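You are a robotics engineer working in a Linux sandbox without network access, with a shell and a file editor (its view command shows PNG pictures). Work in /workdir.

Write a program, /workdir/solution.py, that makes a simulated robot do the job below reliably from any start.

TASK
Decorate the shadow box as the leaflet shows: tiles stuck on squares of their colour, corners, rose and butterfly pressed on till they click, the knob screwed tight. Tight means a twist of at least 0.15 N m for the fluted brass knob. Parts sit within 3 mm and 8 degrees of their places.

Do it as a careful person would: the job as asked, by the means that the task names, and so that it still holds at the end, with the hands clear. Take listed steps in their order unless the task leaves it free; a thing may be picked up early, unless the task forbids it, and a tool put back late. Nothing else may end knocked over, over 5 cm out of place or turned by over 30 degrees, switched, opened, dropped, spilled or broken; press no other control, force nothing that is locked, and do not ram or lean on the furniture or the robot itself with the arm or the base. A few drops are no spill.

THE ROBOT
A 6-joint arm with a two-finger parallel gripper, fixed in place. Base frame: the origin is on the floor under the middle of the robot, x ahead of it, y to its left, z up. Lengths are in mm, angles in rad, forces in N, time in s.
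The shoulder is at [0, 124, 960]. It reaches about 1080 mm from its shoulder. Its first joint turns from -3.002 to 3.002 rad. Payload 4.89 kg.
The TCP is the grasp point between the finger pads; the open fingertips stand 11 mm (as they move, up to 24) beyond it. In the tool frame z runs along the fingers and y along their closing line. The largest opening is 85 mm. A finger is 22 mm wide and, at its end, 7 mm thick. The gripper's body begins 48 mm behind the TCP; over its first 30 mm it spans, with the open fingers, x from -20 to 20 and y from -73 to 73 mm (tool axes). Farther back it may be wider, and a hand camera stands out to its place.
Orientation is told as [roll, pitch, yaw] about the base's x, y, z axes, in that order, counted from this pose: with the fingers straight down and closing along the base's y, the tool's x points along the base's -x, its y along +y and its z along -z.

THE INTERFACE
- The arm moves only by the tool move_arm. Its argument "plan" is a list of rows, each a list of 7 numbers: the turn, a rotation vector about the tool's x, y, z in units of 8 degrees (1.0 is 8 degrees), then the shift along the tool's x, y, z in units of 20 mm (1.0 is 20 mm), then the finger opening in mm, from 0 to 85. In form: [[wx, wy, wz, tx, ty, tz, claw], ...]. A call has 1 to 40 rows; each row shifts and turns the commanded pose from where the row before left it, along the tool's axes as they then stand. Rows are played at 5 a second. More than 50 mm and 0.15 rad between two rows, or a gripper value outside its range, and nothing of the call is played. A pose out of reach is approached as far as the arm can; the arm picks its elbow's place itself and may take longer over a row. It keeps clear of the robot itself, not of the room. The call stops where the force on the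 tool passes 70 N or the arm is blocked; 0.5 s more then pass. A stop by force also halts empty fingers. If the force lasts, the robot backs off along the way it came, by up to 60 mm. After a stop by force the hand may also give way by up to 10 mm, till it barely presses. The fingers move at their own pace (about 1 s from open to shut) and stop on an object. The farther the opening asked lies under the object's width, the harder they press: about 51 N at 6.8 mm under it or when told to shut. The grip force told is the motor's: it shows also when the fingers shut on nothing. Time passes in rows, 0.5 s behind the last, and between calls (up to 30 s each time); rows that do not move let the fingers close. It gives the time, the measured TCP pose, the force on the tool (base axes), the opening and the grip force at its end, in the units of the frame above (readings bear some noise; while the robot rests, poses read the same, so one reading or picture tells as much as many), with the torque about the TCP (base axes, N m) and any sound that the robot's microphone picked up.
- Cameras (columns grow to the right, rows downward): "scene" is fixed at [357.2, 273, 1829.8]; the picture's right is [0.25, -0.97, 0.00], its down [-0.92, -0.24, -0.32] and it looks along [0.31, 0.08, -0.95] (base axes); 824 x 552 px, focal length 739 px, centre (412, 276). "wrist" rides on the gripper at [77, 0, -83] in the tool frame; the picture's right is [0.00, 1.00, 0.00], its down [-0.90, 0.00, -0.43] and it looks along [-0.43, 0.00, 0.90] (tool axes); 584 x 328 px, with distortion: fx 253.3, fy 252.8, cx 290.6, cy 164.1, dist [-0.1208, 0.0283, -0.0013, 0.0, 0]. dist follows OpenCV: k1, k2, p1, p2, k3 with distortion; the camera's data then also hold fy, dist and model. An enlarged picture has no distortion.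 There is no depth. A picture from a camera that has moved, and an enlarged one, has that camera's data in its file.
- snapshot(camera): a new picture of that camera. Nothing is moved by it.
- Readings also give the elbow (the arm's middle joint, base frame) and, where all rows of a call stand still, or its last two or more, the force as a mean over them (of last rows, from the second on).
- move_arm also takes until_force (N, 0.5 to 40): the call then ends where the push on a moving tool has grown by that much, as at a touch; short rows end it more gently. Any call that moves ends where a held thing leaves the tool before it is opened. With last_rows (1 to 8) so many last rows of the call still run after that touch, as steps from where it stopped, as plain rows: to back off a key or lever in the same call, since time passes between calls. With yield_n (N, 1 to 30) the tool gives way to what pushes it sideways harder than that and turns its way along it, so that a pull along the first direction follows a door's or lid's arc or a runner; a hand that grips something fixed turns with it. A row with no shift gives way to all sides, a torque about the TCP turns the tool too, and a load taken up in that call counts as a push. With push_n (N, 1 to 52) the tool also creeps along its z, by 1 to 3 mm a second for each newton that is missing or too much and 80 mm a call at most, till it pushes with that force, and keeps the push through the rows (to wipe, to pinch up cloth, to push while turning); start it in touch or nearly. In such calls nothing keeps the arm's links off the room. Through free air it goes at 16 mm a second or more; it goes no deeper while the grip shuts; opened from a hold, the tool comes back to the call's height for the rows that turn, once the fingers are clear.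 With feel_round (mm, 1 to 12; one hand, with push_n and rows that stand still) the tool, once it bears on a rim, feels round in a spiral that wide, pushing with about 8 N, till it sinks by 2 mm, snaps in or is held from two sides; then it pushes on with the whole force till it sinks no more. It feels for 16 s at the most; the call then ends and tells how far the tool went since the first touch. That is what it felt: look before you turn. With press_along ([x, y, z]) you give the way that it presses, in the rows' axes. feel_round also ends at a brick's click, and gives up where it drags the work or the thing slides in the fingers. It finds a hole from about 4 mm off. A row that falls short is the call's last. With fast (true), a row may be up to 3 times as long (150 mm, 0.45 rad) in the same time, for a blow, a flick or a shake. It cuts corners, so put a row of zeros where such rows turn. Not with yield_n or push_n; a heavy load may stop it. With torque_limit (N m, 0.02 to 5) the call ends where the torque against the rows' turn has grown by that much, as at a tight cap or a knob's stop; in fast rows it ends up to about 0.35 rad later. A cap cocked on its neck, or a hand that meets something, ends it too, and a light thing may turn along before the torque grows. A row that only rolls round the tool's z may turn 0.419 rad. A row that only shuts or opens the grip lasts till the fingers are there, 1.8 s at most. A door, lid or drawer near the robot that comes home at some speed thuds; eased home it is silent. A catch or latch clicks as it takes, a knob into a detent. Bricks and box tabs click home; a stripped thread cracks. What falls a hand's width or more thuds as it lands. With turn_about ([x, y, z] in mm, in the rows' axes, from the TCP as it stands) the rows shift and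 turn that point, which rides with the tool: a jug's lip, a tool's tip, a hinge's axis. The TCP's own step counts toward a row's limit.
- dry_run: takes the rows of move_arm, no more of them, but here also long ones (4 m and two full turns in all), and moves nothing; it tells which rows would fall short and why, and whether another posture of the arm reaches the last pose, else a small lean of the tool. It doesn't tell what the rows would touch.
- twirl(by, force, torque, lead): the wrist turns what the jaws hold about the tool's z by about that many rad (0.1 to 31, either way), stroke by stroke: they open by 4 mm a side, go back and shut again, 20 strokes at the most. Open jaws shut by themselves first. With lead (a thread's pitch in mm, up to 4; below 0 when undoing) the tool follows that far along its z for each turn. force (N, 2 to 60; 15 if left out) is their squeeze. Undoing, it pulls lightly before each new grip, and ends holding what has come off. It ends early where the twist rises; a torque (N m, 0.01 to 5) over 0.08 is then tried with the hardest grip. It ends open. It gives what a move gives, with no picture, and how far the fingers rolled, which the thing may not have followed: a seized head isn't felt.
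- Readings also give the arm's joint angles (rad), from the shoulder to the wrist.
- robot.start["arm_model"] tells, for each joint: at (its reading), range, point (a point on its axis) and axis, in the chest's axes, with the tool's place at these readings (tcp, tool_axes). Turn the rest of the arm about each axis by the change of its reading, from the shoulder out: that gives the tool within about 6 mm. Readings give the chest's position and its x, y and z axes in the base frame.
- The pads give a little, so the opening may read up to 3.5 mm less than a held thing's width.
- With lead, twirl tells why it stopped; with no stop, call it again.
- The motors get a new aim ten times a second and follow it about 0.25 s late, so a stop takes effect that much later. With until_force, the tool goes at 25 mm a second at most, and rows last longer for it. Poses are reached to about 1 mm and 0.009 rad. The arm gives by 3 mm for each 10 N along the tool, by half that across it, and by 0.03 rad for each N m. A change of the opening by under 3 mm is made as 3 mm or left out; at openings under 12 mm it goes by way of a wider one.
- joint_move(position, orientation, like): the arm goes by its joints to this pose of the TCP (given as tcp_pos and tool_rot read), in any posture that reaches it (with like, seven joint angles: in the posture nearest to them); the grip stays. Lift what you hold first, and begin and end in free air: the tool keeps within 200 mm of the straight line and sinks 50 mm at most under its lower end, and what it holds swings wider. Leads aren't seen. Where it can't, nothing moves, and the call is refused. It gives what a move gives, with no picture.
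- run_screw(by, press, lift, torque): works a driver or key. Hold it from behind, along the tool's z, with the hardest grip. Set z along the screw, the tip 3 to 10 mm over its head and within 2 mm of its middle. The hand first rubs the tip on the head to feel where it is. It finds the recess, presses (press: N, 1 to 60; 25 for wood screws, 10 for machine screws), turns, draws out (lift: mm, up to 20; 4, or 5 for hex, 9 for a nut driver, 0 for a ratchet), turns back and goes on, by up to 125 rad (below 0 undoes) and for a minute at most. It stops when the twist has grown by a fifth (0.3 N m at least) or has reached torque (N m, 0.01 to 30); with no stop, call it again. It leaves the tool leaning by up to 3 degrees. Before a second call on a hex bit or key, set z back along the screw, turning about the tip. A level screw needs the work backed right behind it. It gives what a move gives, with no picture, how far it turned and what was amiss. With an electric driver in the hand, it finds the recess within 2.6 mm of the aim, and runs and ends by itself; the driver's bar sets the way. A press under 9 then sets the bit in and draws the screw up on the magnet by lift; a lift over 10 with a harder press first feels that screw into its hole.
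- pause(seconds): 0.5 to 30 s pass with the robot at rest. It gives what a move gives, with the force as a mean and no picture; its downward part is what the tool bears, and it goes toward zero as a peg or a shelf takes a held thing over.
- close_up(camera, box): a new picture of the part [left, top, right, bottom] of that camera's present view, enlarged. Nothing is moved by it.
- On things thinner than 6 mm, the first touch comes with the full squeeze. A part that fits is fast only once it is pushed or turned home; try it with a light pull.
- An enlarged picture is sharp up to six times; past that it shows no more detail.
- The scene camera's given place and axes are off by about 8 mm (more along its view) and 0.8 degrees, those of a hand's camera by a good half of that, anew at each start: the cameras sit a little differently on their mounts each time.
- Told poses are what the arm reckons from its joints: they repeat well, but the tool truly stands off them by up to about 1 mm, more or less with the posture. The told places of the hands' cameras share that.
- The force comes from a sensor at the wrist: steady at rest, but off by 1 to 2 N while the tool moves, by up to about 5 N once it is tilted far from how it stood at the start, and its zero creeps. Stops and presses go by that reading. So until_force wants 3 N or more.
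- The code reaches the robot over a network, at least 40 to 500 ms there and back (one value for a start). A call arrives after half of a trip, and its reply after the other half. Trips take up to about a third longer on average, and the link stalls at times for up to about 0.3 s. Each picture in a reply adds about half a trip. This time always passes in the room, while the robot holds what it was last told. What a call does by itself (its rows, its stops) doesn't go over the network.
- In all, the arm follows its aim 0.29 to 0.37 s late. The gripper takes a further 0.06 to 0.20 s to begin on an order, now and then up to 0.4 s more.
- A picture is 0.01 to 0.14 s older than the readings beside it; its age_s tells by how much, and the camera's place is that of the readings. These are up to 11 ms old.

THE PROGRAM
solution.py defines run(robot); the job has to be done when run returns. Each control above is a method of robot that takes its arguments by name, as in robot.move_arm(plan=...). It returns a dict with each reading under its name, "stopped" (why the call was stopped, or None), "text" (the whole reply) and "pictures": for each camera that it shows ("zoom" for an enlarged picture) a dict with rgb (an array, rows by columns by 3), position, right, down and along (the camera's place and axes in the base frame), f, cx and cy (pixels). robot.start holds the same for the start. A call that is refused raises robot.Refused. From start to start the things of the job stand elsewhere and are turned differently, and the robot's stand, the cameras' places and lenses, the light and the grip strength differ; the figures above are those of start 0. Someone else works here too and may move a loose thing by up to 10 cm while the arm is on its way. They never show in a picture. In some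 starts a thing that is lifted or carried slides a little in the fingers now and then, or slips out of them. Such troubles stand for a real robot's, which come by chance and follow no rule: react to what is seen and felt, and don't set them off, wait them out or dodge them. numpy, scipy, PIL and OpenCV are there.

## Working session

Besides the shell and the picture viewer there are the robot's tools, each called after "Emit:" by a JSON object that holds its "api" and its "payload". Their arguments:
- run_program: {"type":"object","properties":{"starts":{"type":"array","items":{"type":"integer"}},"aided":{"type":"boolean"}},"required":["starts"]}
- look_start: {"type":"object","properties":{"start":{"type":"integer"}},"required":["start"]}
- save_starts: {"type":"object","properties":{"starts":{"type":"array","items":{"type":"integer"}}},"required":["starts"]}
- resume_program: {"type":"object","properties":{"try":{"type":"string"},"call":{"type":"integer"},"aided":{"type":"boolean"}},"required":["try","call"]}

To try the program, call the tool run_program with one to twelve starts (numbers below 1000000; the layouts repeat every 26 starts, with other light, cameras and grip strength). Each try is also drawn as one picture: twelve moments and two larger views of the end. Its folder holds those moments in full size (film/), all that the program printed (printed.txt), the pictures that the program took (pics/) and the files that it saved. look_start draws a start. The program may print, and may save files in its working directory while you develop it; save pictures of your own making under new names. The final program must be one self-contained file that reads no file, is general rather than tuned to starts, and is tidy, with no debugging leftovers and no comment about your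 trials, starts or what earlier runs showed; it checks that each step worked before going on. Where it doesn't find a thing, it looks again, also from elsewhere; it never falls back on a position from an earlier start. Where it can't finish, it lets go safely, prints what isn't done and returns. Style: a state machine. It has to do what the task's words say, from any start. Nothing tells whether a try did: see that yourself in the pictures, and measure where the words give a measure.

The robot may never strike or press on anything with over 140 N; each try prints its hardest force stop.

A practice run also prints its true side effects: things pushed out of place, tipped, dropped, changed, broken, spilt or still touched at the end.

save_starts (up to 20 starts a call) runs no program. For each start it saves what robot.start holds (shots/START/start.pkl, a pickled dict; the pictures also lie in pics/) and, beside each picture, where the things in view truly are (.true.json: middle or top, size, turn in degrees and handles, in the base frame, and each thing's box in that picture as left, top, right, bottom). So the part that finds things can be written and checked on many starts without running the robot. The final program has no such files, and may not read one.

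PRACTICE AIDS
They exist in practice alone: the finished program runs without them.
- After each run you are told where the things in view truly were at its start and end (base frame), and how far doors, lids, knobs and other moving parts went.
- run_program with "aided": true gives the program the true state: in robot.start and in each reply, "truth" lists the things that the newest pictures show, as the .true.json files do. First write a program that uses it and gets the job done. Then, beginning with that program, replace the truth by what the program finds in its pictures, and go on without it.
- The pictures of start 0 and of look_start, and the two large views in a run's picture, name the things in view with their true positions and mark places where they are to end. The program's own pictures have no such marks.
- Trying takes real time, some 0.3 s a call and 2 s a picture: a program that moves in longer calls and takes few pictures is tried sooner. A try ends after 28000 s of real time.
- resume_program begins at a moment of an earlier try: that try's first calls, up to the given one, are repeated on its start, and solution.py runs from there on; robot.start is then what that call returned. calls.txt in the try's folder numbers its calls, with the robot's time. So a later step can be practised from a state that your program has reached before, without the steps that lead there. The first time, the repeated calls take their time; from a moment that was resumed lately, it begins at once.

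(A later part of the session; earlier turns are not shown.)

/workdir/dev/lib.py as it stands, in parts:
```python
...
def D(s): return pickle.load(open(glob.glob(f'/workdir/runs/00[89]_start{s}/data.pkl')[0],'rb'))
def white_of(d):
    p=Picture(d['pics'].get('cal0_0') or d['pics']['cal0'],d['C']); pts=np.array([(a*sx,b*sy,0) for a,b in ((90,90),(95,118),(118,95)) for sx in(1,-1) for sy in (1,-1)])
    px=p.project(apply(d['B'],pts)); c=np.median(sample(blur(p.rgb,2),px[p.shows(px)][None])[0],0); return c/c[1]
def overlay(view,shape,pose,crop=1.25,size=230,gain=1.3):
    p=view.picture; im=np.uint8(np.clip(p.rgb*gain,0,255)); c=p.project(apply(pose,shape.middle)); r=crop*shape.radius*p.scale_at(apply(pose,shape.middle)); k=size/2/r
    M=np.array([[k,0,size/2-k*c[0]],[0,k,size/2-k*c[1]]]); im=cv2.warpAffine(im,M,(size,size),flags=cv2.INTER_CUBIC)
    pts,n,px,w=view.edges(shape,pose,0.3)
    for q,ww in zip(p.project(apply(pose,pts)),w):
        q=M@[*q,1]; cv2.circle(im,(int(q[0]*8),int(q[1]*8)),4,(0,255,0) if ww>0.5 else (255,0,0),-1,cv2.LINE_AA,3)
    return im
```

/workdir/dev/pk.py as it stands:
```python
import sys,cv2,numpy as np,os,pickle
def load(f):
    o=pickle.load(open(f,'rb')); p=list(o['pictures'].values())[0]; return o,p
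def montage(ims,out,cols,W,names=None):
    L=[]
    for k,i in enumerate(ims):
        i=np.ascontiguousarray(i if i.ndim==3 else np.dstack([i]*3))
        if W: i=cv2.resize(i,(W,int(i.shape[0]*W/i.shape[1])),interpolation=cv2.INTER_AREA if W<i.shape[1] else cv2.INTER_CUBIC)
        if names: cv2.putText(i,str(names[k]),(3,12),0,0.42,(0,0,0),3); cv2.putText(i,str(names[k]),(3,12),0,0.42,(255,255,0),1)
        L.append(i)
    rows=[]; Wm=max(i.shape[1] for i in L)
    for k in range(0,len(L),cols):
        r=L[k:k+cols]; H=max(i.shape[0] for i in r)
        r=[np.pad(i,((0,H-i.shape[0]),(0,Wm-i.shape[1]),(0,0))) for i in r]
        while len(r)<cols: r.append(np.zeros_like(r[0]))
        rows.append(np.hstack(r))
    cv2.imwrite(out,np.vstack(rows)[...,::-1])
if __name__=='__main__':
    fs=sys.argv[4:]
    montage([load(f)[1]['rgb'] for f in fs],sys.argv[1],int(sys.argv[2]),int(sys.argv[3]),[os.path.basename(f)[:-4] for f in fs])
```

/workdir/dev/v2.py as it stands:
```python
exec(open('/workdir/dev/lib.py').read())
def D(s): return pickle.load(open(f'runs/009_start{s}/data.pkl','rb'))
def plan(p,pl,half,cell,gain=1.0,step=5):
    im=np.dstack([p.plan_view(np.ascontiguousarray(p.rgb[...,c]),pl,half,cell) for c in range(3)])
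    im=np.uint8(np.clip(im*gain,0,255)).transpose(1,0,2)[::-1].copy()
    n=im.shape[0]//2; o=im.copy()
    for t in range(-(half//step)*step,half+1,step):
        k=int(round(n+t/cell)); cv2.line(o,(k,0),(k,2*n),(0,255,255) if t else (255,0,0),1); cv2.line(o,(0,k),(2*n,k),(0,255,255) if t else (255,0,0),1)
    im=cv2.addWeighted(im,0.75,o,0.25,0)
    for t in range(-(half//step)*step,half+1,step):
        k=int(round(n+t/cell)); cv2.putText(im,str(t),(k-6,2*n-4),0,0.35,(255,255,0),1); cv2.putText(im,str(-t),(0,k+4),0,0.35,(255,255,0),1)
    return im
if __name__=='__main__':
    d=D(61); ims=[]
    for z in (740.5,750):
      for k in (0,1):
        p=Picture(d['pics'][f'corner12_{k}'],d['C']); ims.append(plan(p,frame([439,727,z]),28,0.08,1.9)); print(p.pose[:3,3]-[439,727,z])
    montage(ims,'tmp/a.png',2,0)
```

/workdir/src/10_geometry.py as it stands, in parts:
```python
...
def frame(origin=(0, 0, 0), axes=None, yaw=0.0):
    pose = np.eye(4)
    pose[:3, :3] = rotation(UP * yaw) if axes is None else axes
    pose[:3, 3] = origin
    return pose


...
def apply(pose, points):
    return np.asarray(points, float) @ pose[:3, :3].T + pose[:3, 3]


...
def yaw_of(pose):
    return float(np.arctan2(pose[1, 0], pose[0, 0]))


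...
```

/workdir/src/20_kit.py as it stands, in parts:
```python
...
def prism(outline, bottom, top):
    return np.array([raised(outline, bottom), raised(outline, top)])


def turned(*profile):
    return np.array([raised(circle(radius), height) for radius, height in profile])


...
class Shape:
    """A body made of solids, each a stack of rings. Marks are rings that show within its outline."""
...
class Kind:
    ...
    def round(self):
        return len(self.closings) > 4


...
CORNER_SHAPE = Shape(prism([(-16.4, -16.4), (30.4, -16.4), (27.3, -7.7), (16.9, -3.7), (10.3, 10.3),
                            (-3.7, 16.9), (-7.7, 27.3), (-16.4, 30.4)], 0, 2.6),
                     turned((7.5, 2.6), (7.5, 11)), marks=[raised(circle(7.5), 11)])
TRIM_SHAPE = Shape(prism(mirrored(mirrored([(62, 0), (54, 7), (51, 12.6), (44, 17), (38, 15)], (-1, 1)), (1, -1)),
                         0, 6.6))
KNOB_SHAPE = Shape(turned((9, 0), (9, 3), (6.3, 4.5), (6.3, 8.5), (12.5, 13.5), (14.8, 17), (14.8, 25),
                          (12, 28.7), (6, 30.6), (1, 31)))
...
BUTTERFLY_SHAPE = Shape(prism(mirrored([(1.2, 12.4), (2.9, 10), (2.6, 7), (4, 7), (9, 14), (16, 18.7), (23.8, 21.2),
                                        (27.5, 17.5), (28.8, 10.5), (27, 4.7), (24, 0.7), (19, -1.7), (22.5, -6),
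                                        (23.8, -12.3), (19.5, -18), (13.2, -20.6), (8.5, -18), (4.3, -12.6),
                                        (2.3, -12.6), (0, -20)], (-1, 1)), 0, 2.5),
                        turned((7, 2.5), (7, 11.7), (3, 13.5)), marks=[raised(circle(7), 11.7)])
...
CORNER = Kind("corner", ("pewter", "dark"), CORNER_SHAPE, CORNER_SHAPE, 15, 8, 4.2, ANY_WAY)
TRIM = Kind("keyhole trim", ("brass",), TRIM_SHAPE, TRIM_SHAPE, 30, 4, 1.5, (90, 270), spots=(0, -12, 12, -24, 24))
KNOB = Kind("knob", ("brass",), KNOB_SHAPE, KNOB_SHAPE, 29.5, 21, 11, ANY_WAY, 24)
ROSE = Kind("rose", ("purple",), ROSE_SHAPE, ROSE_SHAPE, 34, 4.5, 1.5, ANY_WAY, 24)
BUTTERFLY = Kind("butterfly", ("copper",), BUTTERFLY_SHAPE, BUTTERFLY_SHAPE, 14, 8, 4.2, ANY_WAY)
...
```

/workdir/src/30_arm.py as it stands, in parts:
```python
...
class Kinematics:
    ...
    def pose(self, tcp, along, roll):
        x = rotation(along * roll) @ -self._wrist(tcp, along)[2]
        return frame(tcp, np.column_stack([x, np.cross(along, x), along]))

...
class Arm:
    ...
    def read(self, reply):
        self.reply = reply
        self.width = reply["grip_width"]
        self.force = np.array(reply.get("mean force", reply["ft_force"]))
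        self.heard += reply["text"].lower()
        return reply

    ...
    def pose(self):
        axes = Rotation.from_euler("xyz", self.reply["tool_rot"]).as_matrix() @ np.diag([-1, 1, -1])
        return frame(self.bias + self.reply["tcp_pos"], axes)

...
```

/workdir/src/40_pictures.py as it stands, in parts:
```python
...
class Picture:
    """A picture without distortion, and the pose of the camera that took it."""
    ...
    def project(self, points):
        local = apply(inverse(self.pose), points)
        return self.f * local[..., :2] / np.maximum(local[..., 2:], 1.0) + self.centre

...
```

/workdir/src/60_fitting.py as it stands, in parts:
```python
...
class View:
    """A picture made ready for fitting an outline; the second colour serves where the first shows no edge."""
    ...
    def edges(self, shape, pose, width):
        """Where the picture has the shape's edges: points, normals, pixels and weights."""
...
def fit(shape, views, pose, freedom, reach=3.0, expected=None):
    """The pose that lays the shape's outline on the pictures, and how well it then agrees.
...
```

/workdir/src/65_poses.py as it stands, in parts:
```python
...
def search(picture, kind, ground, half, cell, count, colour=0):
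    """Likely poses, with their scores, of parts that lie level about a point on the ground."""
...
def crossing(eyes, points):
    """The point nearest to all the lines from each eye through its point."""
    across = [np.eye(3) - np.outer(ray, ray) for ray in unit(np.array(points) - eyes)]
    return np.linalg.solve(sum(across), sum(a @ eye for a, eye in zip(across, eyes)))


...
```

```bash
cd /workdir && cut -c1-250 runs/010_start1/log.txt
```

```text
   boards 0.49 [661.31 -41.06 738.  ] -0.4
   calibrate 6 [ 3.02  0.97 -4.8 ] [610.11 -33.9  765.44] yaw 98.40 rms 0.19
   boards 0.76 [639.2  234.6  737.44] -0.4
   boards 0.77 [ 642.85 -325.44  737.44] 0.1
   survey #19 rose(-62,424)0.86 butt(52,424)0.84 knob(-6,225)0.83 corn(-119,408)0.77 corn(-104,342)0.71 corn(-19,295)0.70 corn(54,289)0.62
   survey #21 keyh(131,289)0.88 knob(-7,224)0.87 butt(54,423)0.86 rose(-62,424)0.86 corn(-119,408)0.77 corn(-104,342)0.71 corn(53,288)0.70 corn(-19,295)0.70
   survey #23 pink(85,-331)0.93 keyh(131,289)0.88 knob(-7,224)0.87 butt(54,423)0.86 rose(-62,424)0.86 pink(102,-381)0.85 teal(10,-361)0.79 corn(-119,408)0.77 corn(-104,342)0.71 corn(53,288)0.70 corn(-19,295)0.70 teal(105,-274)0.45 teal(178,-248)0.44
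   survey #25 pink(-125,-186)0.91 teal(28,-197)0.89 keyh(131,289)0.88 knob(-7,224)0.87 butt(54,423)0.86 rose(-62,424)0.86 pink(102,-381)0.85 teal(107,-274)0.81 teal(12,-361)0.81 corn(-119,408)0.77 teal(-84,-174)0.71 pink(87,-331)0.71 corn(-104,342)0.
== pink tile 25
   locate[0] #29 pink tile agree 0.93 [ 517.1 -232.7  738.6] tilt 4.9 | truth d [0.25 0.93 0.04] yaw -89.0 tilt 0
   fit[1] #31 TILE_TOP agree 0.99 d(tool) [0.48 0.2  0.  ] [ 0.  -0.  -0.2] | truth d [-0.24  1.09  0.07] yaw 1.2 tilt 0
   #34 move_arm {'until_force': 8} z764.4 F [-0.7, 0.1, -0.6] M [0.01, -0.07, 0.0] w 31.3 joints allow a turn about the tool's z of: [3.84, -2.094]
   fit[2] #38 TILE_TOP agree 0.63 d(tool) [ 0.44  0.32 -0.  ] [-0.   0.  -4.4] | truth d [-0.65  1.11  0.26] yaw 4.5 tilt 1
   width 22.4 lean 0.3
   fit[3] #40 BOX_TOP agree 0.93 d(tool) [-0.18 -0.1   0.  ] [-0. -0. -0.] | truth d [0.3  0.01 7.39] yaw 0.4 tilt 0
   fit[4] #41 TILE_TOP agree 0.54 d(tool) [-0.1   0.26  0.  ] [-0.   0.  -0.1] | truth d [-0.07  0.3   0.43] yaw 5.6 tilt 6
   over height 3.59 xy [-0.49 -0.09]
   #48 move_arm {'until_force': 4} z793.4 F [0.1, -0.8, -0.5] M [0.16, 0.0, 0.0] w 22.4 joints allow a turn about the tool's z of: [3.142, -2.793] | stopped in row 6: the force on the tool changed by as much as was asked; the commanded pose now lies 
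   felt height 2.00 xy [-0.64  0.36]
   #49 move_arm {'push_n': 8} z792.9 F [-1.73, -0.56, 7.45] M [0.18, 0.22, 0.0] w 21.9 joints allow a turn about the tool's z of: [3.142, -2.793]
   push 8 height 1.49 xy [-0.46  0.31]
   fit[5] #52 TILE_TOP agree 0.79 d(tool) [-0.13 -0.12 -0.  ] [ 0.  -0.   0.3] | truth d [-0.45  0.32 -0.06] yaw 4.1 tilt 0
== teal tile 52
   locate[6] #56 teal tile agree 0.93 [ 668.8 -243.9  738.2] tilt 0.0 | truth d [ 0.83  0.08 -0.31] yaw 179.9 tilt 0
   fit[7] #58 TILE_TOP agree 1.00 d(tool) [ 0.71  0.28 -0.  ] [ 0.  -0.  -0.2] | truth d [ 0.09  0.27 -0.31] yaw 0.1 tilt 0
   #61 move_arm {'until_force': 8} z764.0 F [-0.7, -0.3, -0.9] M [0.04, -0.11, 0.01] w 31.3 joints allow a turn about the tool's z of: [3.665, -2.269]
   fit[8] #65 TILE_TOP agree 0.50 d(tool) [ 0.1  -0.01  0.  ] [-0.   0.   0.2] | truth d [ 0.15  0.   -0.31] yaw -0.1 tilt 0
   width 21.9 lean 0.2
   fit[9] #67 BOX_TOP agree 0.96 d(tool) [-0.08 -0.05 -0.  ] [ 0.  0. -0.] | truth d [0.2  0.07 7.39] yaw 0.4 tilt 0
   fit[10] #68 TILE_TOP agree 0.51 d(tool) [-0.23  0.01 -0.  ] [ 0.  -0.  -0.3] | truth d [ 0.11  0.25 -0.1 ] yaw -0.4 tilt 0
   over height 3.66 xy [ 0.01 -0.83]
   #75 move_arm {'until_force': 4} z791.3 F [0.0, -1.1, 0.9] M [0.19, -0.01, 0.01] w 21.9 joints allow a turn about the tool's z of: [3.491, -2.618] | stopped in row 9: the force on the tool changed by as much as was asked; the commanded pose now lie
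   felt height -0.04 xy [ 0.   -0.78]
   #76 move_arm {'push_n': 20} z791.3 F [-4.88, -0.25, 17.62] M [0.23, 0.13, 0.01] w 21.9 joints allow a turn about the tool's z of: [3.491, -2.618]
   push 20 height -0.04 xy [ 0.05 -0.75]
SETBACK the arm did not get there (it fell short)
== corner 80
   locate[11] #84 corner agree 0.94 [520.5 363.5 731.2] tilt 2.6 | truth d [0.58 0.06 1.19] yaw 0.5 tilt 0
   fit[12] #86 CORNER_SHAPE agree 0.06 d(tool) [ 0.03 -0.15  0.  ] [-0.  -0.  -2.2] 
SETBACK the corner has moved
== corner 88
   locate[13] #92 corner agree 0.41 [538.3 305.2 732.5] tilt 30.6 | truth d [ 1.28 23.31 -4.24] yaw 137.0 tilt 0
SETBACK no corner lies where one seemed to
== keyhole trim 94
   locate[14] #98 keyhole trim agree 0.84 [769.2 245.5 737.3] tilt 8.3 | truth d [ 0.65  0.47 -1.44] yaw -179.8 tilt 0
   fit[15] #100 TRIM_SHAPE agree 0.91 d(tool) [-1.17 -0.17 -0.  ] [ 0.   0.  -0.1] | truth d [ 0.3  -0.66 -1.41] yaw 0.3 tilt 0
   #102 move_arm {'until_force': 8} z763.0 F [0.6, -0.2, -0.7] M [0.06, 0.1, 0.01] w 38.8 joints allow a turn about the tool's z of: [1.047, -4.887]
   fit[16] #106 TRIM_SHAPE agree 0.70 d(tool) [-0.09 -0.13  0.  ] [0. 0. 0.] | truth d [-0.12 -0.54 -1.81] yaw 0.3 tilt 0
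   width 30.4 lean 0.3
   fit[17] #108 BOX_TOP agree 0.80 d(tool) [0.   0.01 0.  ] [-0.  0. -0.] | truth d [0.11 0.1  7.39] yaw 0.4 tilt 0
   fit[18] #109 STUD agree 0.00 d(tool) [0. 0. 0.] [0. 0. 0.] 
   fit[19] #110 PIN agree 1.00 d(tool) [-0.42  0.07  0.  ] [-0.  0. -0.] 
   fit[20] #111 TRIM_SHAPE agree 0.64 d(tool) [-0.07  0.17 -0.  ] [0.  0.  0.2] | truth d [-0.25 -0.49 -1.67] yaw -0.5 tilt 9
   over height 22.50 xy [ 0.01 -0.67]
   #118 move_arm {'until_force': 4} z794.0 F [0.0, 0.5, -0.3] M [-0.09, 0.03, -0.01] w 30.4 joints allow a turn about the tool's z of: [1.92, -4.014] | stopped in row 27: the force on the tool changed by as much as was asked; the commanded pose now l
   felt height 2.70 xy [-0.29 -0.57]
   fit[21] #121 TRIM_SHAPE agree 0.80 d(tool) [-0.16  0.01  0.  ] [-0.  -0.  -0.1] | truth d [ 0.39 -0.51 -1.26] yaw -0.4 tilt 0
== rose 121
   locate[22] #125 rose agree 0.64 [578.3 379.4 732.4] tilt 15.5 
   fit[23] #127 ROSE_SHAPE agree 0.98 d(tool) [-0.09  0.3  -0.  ] [-0.  0.  0.] 
   #129 move_arm {'until_force': 8} z756.0 F [-0.3, 0.4, -1.1] M [-0.06, -0.02, 0.03] w 43.5 joints allow a turn about the tool's z of: [3.316, -2.618]
SETBACK the fingers missed the rose
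== butterfly 133
   locate[24] #137 butterfly agree 0.97 [693.5 379.4 729.7] tilt 0.0 
   fit[25] #139 BUTTERFLY_SHAPE agree 0.90 d(tool) [ 0.02 -0.16  0.  ] [0. 0. 0.] 
   #141 move_arm {'until_force': 8} z758.8 F [-1.0, 0.5, 0.0] M [-0.09, -0.15, 0.0] w 23.1 joints allow a turn about the tool's z of: [2.967, -2.967]
   fit[26] #145 BUTTERFLY_SHAPE agree 0.85 d(tool) [ 0.25  0.57 -0.  ] [-0. -0. -0.] 
   width 13.9 lean 0.1
   fit[27] #147 BOX_TOP agree 0.90 d(tool) [ 0.74 -0.   -0.  ] [-0.  -0.  -0.1] | truth d [0.84 0.21 7.39] yaw 0.5 tilt 0
   fit[28] #148 PIN agree 1.00 d(tool) [-0.28  0.21  0.  ] [0. 0. 0.] 
   fit[29] #149 BUTTERFLY_SHAPE agree 0.84 d(tool) [ 0.08 -0.34  0.  ] [-0. -0. -0.] 
   over height 9.63 xy [0.4  0.49]
   #156 move_arm {'until_force': 4} z790.3 F [-0.2, -0.3, -0.7] M [0.04, 0.0, 0.02] w 13.9 joints allow a turn about the tool's z of: [0.349, -5.76] | stopped in row 10: the force on the tool changed by as much as was asked; the commanded pose now li
   felt height 4.73 xy [-0.1   0.19]
   #157 move_arm {'push_n': 10} z785.9 F [-3.9, 0.49, 5.36] M [0.17, -0.01, 0.02] w 13.9 joints allow a turn about the tool's z of: [0.349, -5.76]
   push 10 height 0.33 xy [-0.43 -0.12]
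   #158 move_arm {'push_n': 20} z785.3 F [-9.01, -0.4, 17.3] M [0.16, 0.21, 0.04] w 13.9 joints allow a turn about the tool's z of: [0.349, -5.76] | heard: snap
   push 20 height -0.27 xy [-0.63 -0.01]
   #159 move_arm {'push_n': 30} z785.1 F [-12.21, 0.68, 28.44] M [0.13, 0.23, 0.02] w 13.9 joints allow a turn about the tool's z of: [0.349, -5.76]
   push 30 height -0.47 xy [-0.52 -0.07]
   #160 move_arm {'push_n': 40} z785.0 F [-14.21, 1.98, 37.98] M [0.15, 0.25, 0.02] w 13.9 joints allow a turn about the tool's z of: [0.349, -5.76]
   push 40 height -0.57 xy [-0.49  0.03]
   #161 move_arm {'push_n': 50} z784.9 F [-14.73, 3.74, 47.89] M [0.29, 0.19, 0.01] w 13.9 joints allow a turn about the tool's z of: [0.349, -5.76]
   push 50 height -0.66 xy [-0.32  0.06]
SETBACK the arm did not get there (it fell short)
== knob 165
   locate[30] #169 knob agree 0.75 [632.8 178.8 737.5] tilt 0.0 
   fit[31] #171 KNOB_SHAPE agree 0.88 d(tool) [ 0.03  0.24 -0.  ] [ 0. -0.  0.] 
   #173 move_arm {'until_force': 8} z772.5 F [0.3, 0.2, -0.1] M [0.01, 0.05, 0.02] w 38.1 joints allow a turn about the tool's z of: [3.142, -2.793]
   fit[32] #177 KNOB_SHAPE agree 0.72 d(tool) [0.04 0.17 0.  ] [ 0. -0.  0.] 
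   width 29.2 lean 0.0
   fit[33] #179 BOX_TOP agree 0.82 d(tool) [0.19 0.71 0.  ] [ 0. -0.  0.] | truth d [0.19 0.82 7.39] yaw 0.4 tilt 0
   fit[34] #180 STUD agree 0.69 d(tool) [-0.19  1.24  0.01] [-0.  0. -0.] 
   fit[35] #181 KNOB_SHAPE agree 0.75 d(tool) [0.15 0.17 0.  ] [-0.  0. -0.] 
   over height 17.58 xy [0.31 0.17]
   #188 move_arm {'until_force': 4} z819.5 F [-0.3, -2.5, -2.1] M [0.13, 0.02, 0.0] w 29.2 joints allow a turn about the tool's z of: [3.142, -2.967] | stopped in row 9: the force on the tool changed by as much as was asked; the commanded pose now li
   felt height 12.48 xy [ 0.2  -0.76]
   #189 move_arm {'push_n': 8} z814.3 F [-2.6, -1.69, 5.06] M [0.04, 0.04, 0.0] w 29.2 joints allow a turn about the tool's z of: [3.142, -2.967]
   pushed height 7.28 xy [ 0.1  -0.76]
   #190 twirl {'by': 6.28, 'force': 20, 'torque': 0.25, 'lead': 1.0} z813.7 F [-0.14, 0.05, -0.65] M [-0.04, 0.0, -0.01] w 42.8 fingers rolled: 6.283 | strokes: 4
   twirl height 6.68 xy [ 0.22 -0.5 ]
   #191 twirl {'by': 6.28, 'force': 20, 'torque': 0.25, 'lead': 1.0} z813.4 F [-0.35, -0.19, -0.46] M [0.04, -0.04, 0.0] w 42.3 fingers rolled: 6.283 | strokes: 4
   twirl height 6.38 xy [ 0.2 -0.6]
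   #192 twirl {'by': 6.28, 'force': 20, 'torque': 0.25, 'lead': 1.0} z811.9 F [-0.05, 0.02, -0.58] M [0.0, 0.03, 0.0] w 42.3 fingers rolled: 6.283 | strokes: 4
   twirl height 4.89 xy [ 0.18 -0.71]
   fit[36] #195 KNOB_SHAPE agree 0.76 d(tool) [-2.65 -0.78  0.06] [0. 0. 0.] 
```

```bash
cd /workdir && cat >> dev/lib.py <<'E'
def unpk(q):
    p=Picture.__new__(Picture); p.__dict__.update(q); p.rgb=np.float32(cv2.imdecode(q['rgb'],1)); p.hidden=np.unpackbits(q['hidden'])[:p.rgb[...,0].size].reshape(p.rgb.shape[:2]); return p
def RUN(r): return pickle.load(open(glob.glob(f'/workdir/runs/{r}*/data.pkl')[0],'rb'))
def views_of(f): return [View(unpk(q),f['colours']) for q in f['pics']]
E
cat > dev/ov.py <<'E'
exec(open('/workdir/dev/lib.py').read())
d=RUN(sys.argv[1]); size=int(sys.argv[2]); ims=[];names=[]
for i in map(int,sys.argv[3:]):
    f=d['fits'][i]
    for v in views_of(f):
        v.picture.rgb[v.picture.hidden>0]+=np.float32([0,0,40])
        ims.append(overlay(v,globals()[f['shape']],f['pose'],1.5,size,1.2)); names.append(f"{i} {f['agree']:.2f}")
montage(ims,'tmp/a.png',1500//size,0,names)
E
python dev/ov.py 010 300 2 4 8 11 12 13 18 20 22 23 30 32 33 34 36; grep -nE '^(48|49|130|131)\b' runs/010_start1/calls.txt | cut -c1-400; ls runs/010_start1
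```

```text
48:48 112.9 s move_arm
49:49 115.0 s move_arm
130:130 268.1 s move_arm
131:131 270.8 s move_arm
calls.txt
data.pkl
film
film.png
log.txt
pics
printed.txt
solution.py
```

View /workdir/tmp/a.png

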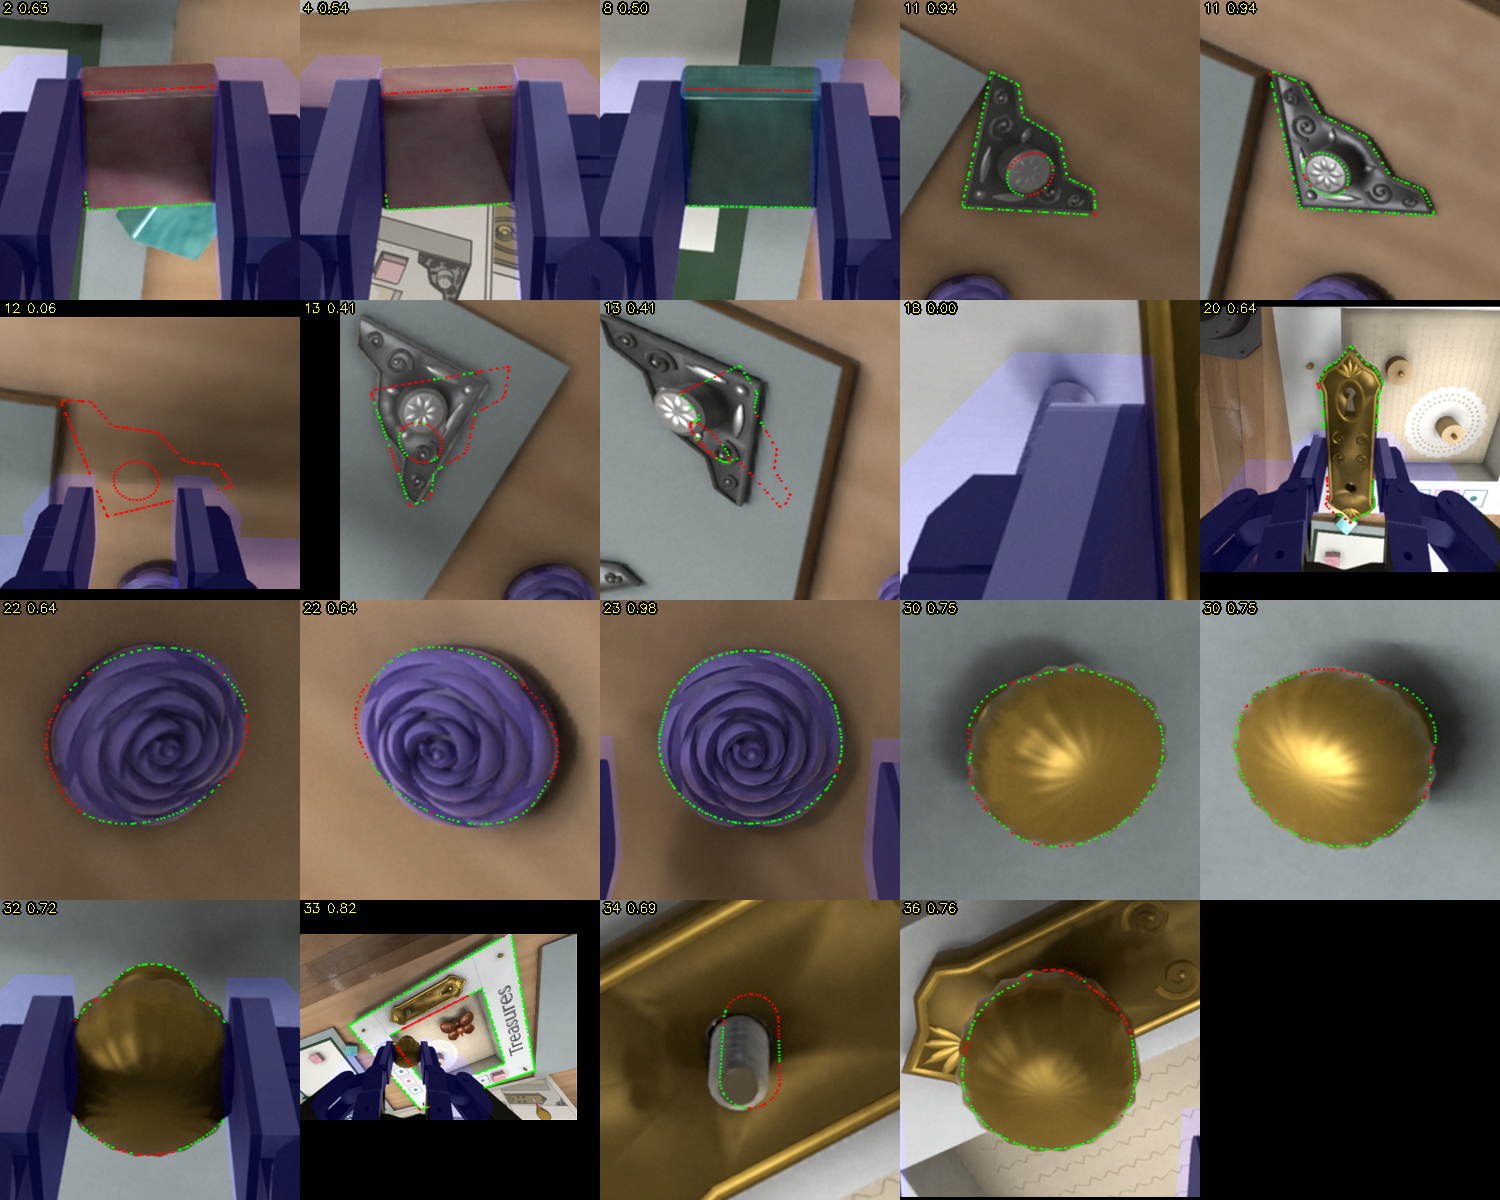

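```bash
cd /workdir && cat > dev/v3.py <<'E'
__name__='x'
exec(open('/workdir/dev/v2.py').read())
ims=[];names=[]
for s in (52,54,65,63,61):
    d=D(s); T=d['start']['truth']
    for k in d['pics']:
        if k[:4] in('pink','teal') and k.endswith('_1'):
            t=T[int(k[4:-2])]
            if t['tilt']==0:
                p=Picture(d['pics'][k],d['C']); ims.append(plan(p,frame(np.array(t['centre'])+[0.6,0.5,4],yaw=np.radians(t['yaw'])),15,0.12,1.1,11)); names.append(f'{s} {k}')
montage(ims,'tmp/a.png',6,0,names)
E
python dev/v3.py
cat > dev/t6.py <<'E'
exec(open('/workdir/dev/lib.py').read())
from scipy.optimize import minimize
LV=np.diag([8,8,6,0,0,0.3])[[0,1,2,5]]
class G:
    def height(s,p): return p[...,2]
def samples(kind,key,starts,fits):
    out=[]
    for s in starts:
        d=D(s); w=white_of(d); V=[View(Picture(d['pics'][f'{key}_{i}'],d['C'],w),kind.colours) for i in (0,1)]
        g=d['pics'][f'{key}_0']['aim'].copy(); g[2]=735; out.append((V,g))
    for r,i in fits: f=RUN(r)['fits'][i]; out.append((views_of(f),f['pose'][:3,3]))
    res=[]
    for V,g in out:
        spot=(0,0,kind.face.widest[0,2]); hits=[search(v.picture,kind,g,kind.shape.radius+35,0.7,1)[0][1] for v in V]
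        m=crossing([v.picture.pose[:3,3] for v in V],[apply(h,spot) for h in hits]); res.append((V,fit(kind.face,V,frame(m-spot,hits[0][:3,:3]),LV)[0]))
    return res
def residuals(sh,S):
    rows=[]
    for V,P in S:
        P,a=fit(sh,V,P,LV,1); print('  z %.1f agree %.2f'%(P[2,3],a),end='')
        for v in V:
            pts,n,px,w=v.edges(sh,P,0.65); r=np.sum((px-v.picture.project(apply(P,pts)))*n,1); rows+= [(p[2],x) for p,x,ww in zip(pts,r,w) if ww>0.5]
    rows=np.array(rows); print()
    print([(float(z),round(float(np.mean(rows[np.round(rows[:,0])==z,1])),2),int((np.round(rows[:,0])==z).sum())) for z in np.unique(np.round(rows[:,0])) if (np.round(rows[:,0])==z).sum()>15])
S=samples(ROSE,'purple',(52,65,73,63),[('010',22)])
for pr in ([(17,0),(17,7),(14,10),(9,13),(3,15)],[(16,0),(16,4),(16.8,7),(14,10),(9,13),(3,15)],[(15.5,0),(16.6,5.5),(14,9),(9,12),(3,14)],[(16,0),(16.6,6),(13.5,9.5),(9,12),(3,14)]): residuals(Shape(turned(*pr)),S)
print('knob'); residuals(KNOB_SHAPE,samples(KNOB,'brass',(54,65,73,63),[('010',30)]))
print('trim'); S=samples(TRIM,'trim',(52,65,73,63),[('010',14)])
for h in (6.6,6,7.2): residuals(Shape(prism(TRIM_SHAPE.widest[:,:2],0,h)),S)
print('butterfly'); residuals(BUTTERFLY_SHAPE,samples(BUTTERFLY,'copper',(52,54,65),[('010',24)]))
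print('corner'); residuals(CORNER_SHAPE,samples(CORNER,'corner12',(52,54,65,73,61),[('010',11)]))
E
python dev/t6.py
```

```text
  z 740.4 agree 1.00  z 730.3 agree 0.63  z 738.7 agree 0.98  z 739.0 agree 0.98  z 730.5 agree 0.57
[(0.0, -0.15, 371), (7.0, -0.01, 605)]
  z 741.1 agree 0.79  z 730.8 agree 0.80  z 739.6 agree 0.75  z 740.2 agree 0.73  z 730.9 agree 0.70
[(0.0, 0.07, 435), (7.0, 0.16, 696)]
  z 743.2 agree 0.50  z 732.9 agree 0.94  z 741.7 agree 0.48  z 742.3 agree 0.49  z 732.8 agree 0.95
[(0.0, 0.22, 190), (6.0, 0.2, 655), (9.0, 0.06, 29)]
  z 742.9 agree 0.60  z 732.2 agree 0.97  z 741.4 agree 0.59  z 741.9 agree 0.59  z 732.4 agree 0.83
[(0.0, 0.25, 411), (6.0, 0.19, 645)]
knob
  z 737.8 agree 0.79  z 737.3 agree 0.74  z 736.9 agree 0.71  z 737.0 agree 0.67  z 737.6 agree 0.76
[(0.0, -0.34, 100), (17.0, -0.56, 310), (25.0, -0.1, 561)]
trim
  z 736.6 agree 0.92  z 736.5 agree 0.78  z 728.6 agree 0.81  z 736.2 agree 0.62  z 736.5 agree 0.63
[(0.0, -0.39, 694), (1.0, -0.45, 30), (6.0, -0.28, 37), (7.0, -0.16, 886)]
  z 737.2 agree 0.91  z 737.2 agree 0.89  z 729.2 agree 0.89  z 736.9 agree 0.63  z 737.2 agree 0.76
[(0.0, -0.34, 719), (1.0, -0.43, 37), (5.0, -0.23, 34), (6.0, -0.14, 888)]
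  z 735.9 agree 0.84  z 735.7 agree 0.65  z 727.9 agree 0.70  z 735.6 agree 0.61  z 735.9 agree 0.57
[(0.0, -0.43, 646), (1.0, -0.54, 30), (7.0, -0.16, 919)]
butterfly
  z 738.2 agree 0.96  z 737.9 agree 0.95  z 738.9 agree 0.94  z 729.8 agree 0.97
[(0.0, -0.0, 775), (2.0, 0.03, 882), (12.0, 0.03, 227)]
corner
  z 738.4 agree 0.86  z 738.2 agree 0.95  z 730.2 agree 0.91  z 730.1 agree 0.91  z 738.6 agree 0.94  z 731.2 agree 0.87
[(0.0, -0.22, 842), (2.0, -0.18, 35), (3.0, -0.1, 1031), (11.0, 0.02, 410)]
```

View /workdir/tmp/a.png

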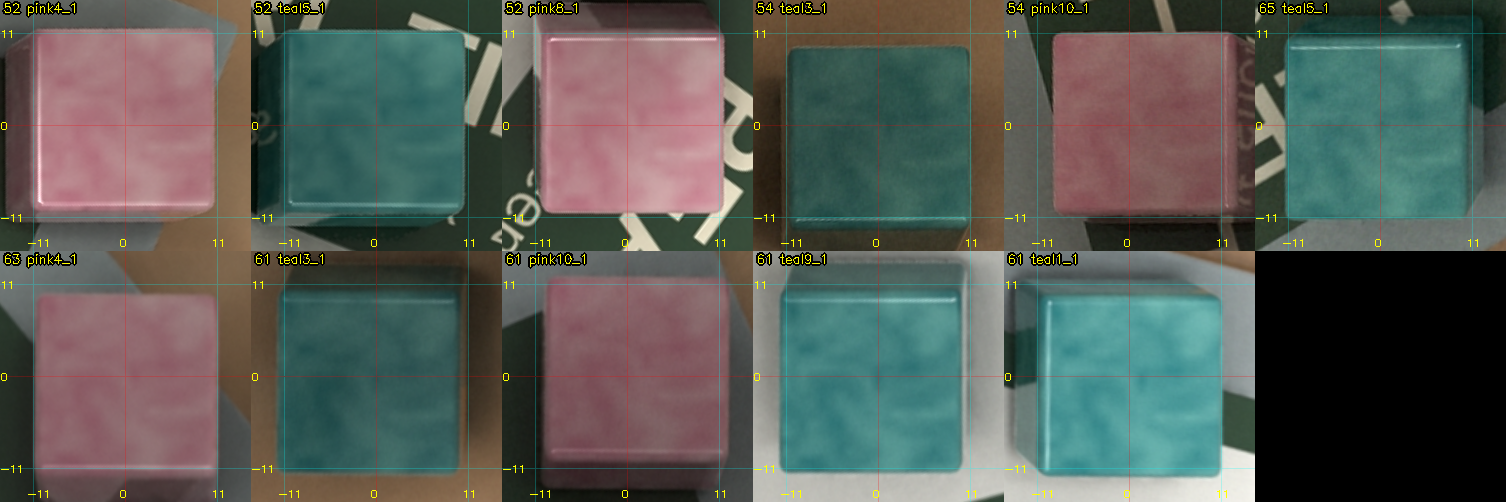

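```bash
cd /workdir && cat > dev/v3.py <<'E'
__name__='x'
exec(open('/workdir/dev/v2.py').read())
d=RUN('010'); ims=[];names=[]
for i in (0,1,2,4,5):
    f=d['fits'][i]; print(i,f['truth'],np.degrees(yaw_of(f['pose'])).round(1),np.degrees(yaw_of(f['guess'])).round(1))
    for q in f['pics']:
        ims.append(plan(unpk(q),frame(apply(f['pose'],(0,0,8.5)),yaw=np.radians(f['truth']['yaw'])),18,0.08,1.2,11)); names.append(i)
montage(ims,'tmp/a.png',3,0,names)
E
python dev/v3.py
```

```text
0 {'name': 'pink pearl tile', 'centre': [517.0, -234.0, 743.0], 'size': [22.0, 22.0, 9.0], 'yaw': 95.0, 'tilt': 0, 'foot_top_z': [738.0, 747.0]} 6.0 0.0
1 {'name': 'pink pearl tile', 'centre': [517.0, -234.0, 743.0], 'size': [22.0, 22.0, 9.0], 'yaw': 95.0, 'tilt': 0, 'foot_top_z': [738.0, 747.0]} 6.2 6.0
2 {'name': 'pink pearl tile', 'centre': [517.0, -234.0, 778.0], 'size': [22.0, 22.0, 9.0], 'yaw': 96.0, 'tilt': 1, 'foot_top_z': [773.0, 782.0]} 10.5 6.2
4 {'name': 'pink pearl tile', 'centre': [721.0, 42.0, 824.0], 'size': [22.0, 22.0, 9.0], 'yaw': 93.0, 'tilt': 6, 'foot_top_z': [818.0, 830.0]} 8.6 8.5
5 {'name': 'pink pearl tile', 'centre': [704.0, 40.0, 770.0], 'size': [22.0, 22.0, 9.0], 'yaw': 94.0, 'tilt': 0, 'foot_top_z': [766.0, 775.0]} 8.1 8.4
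```

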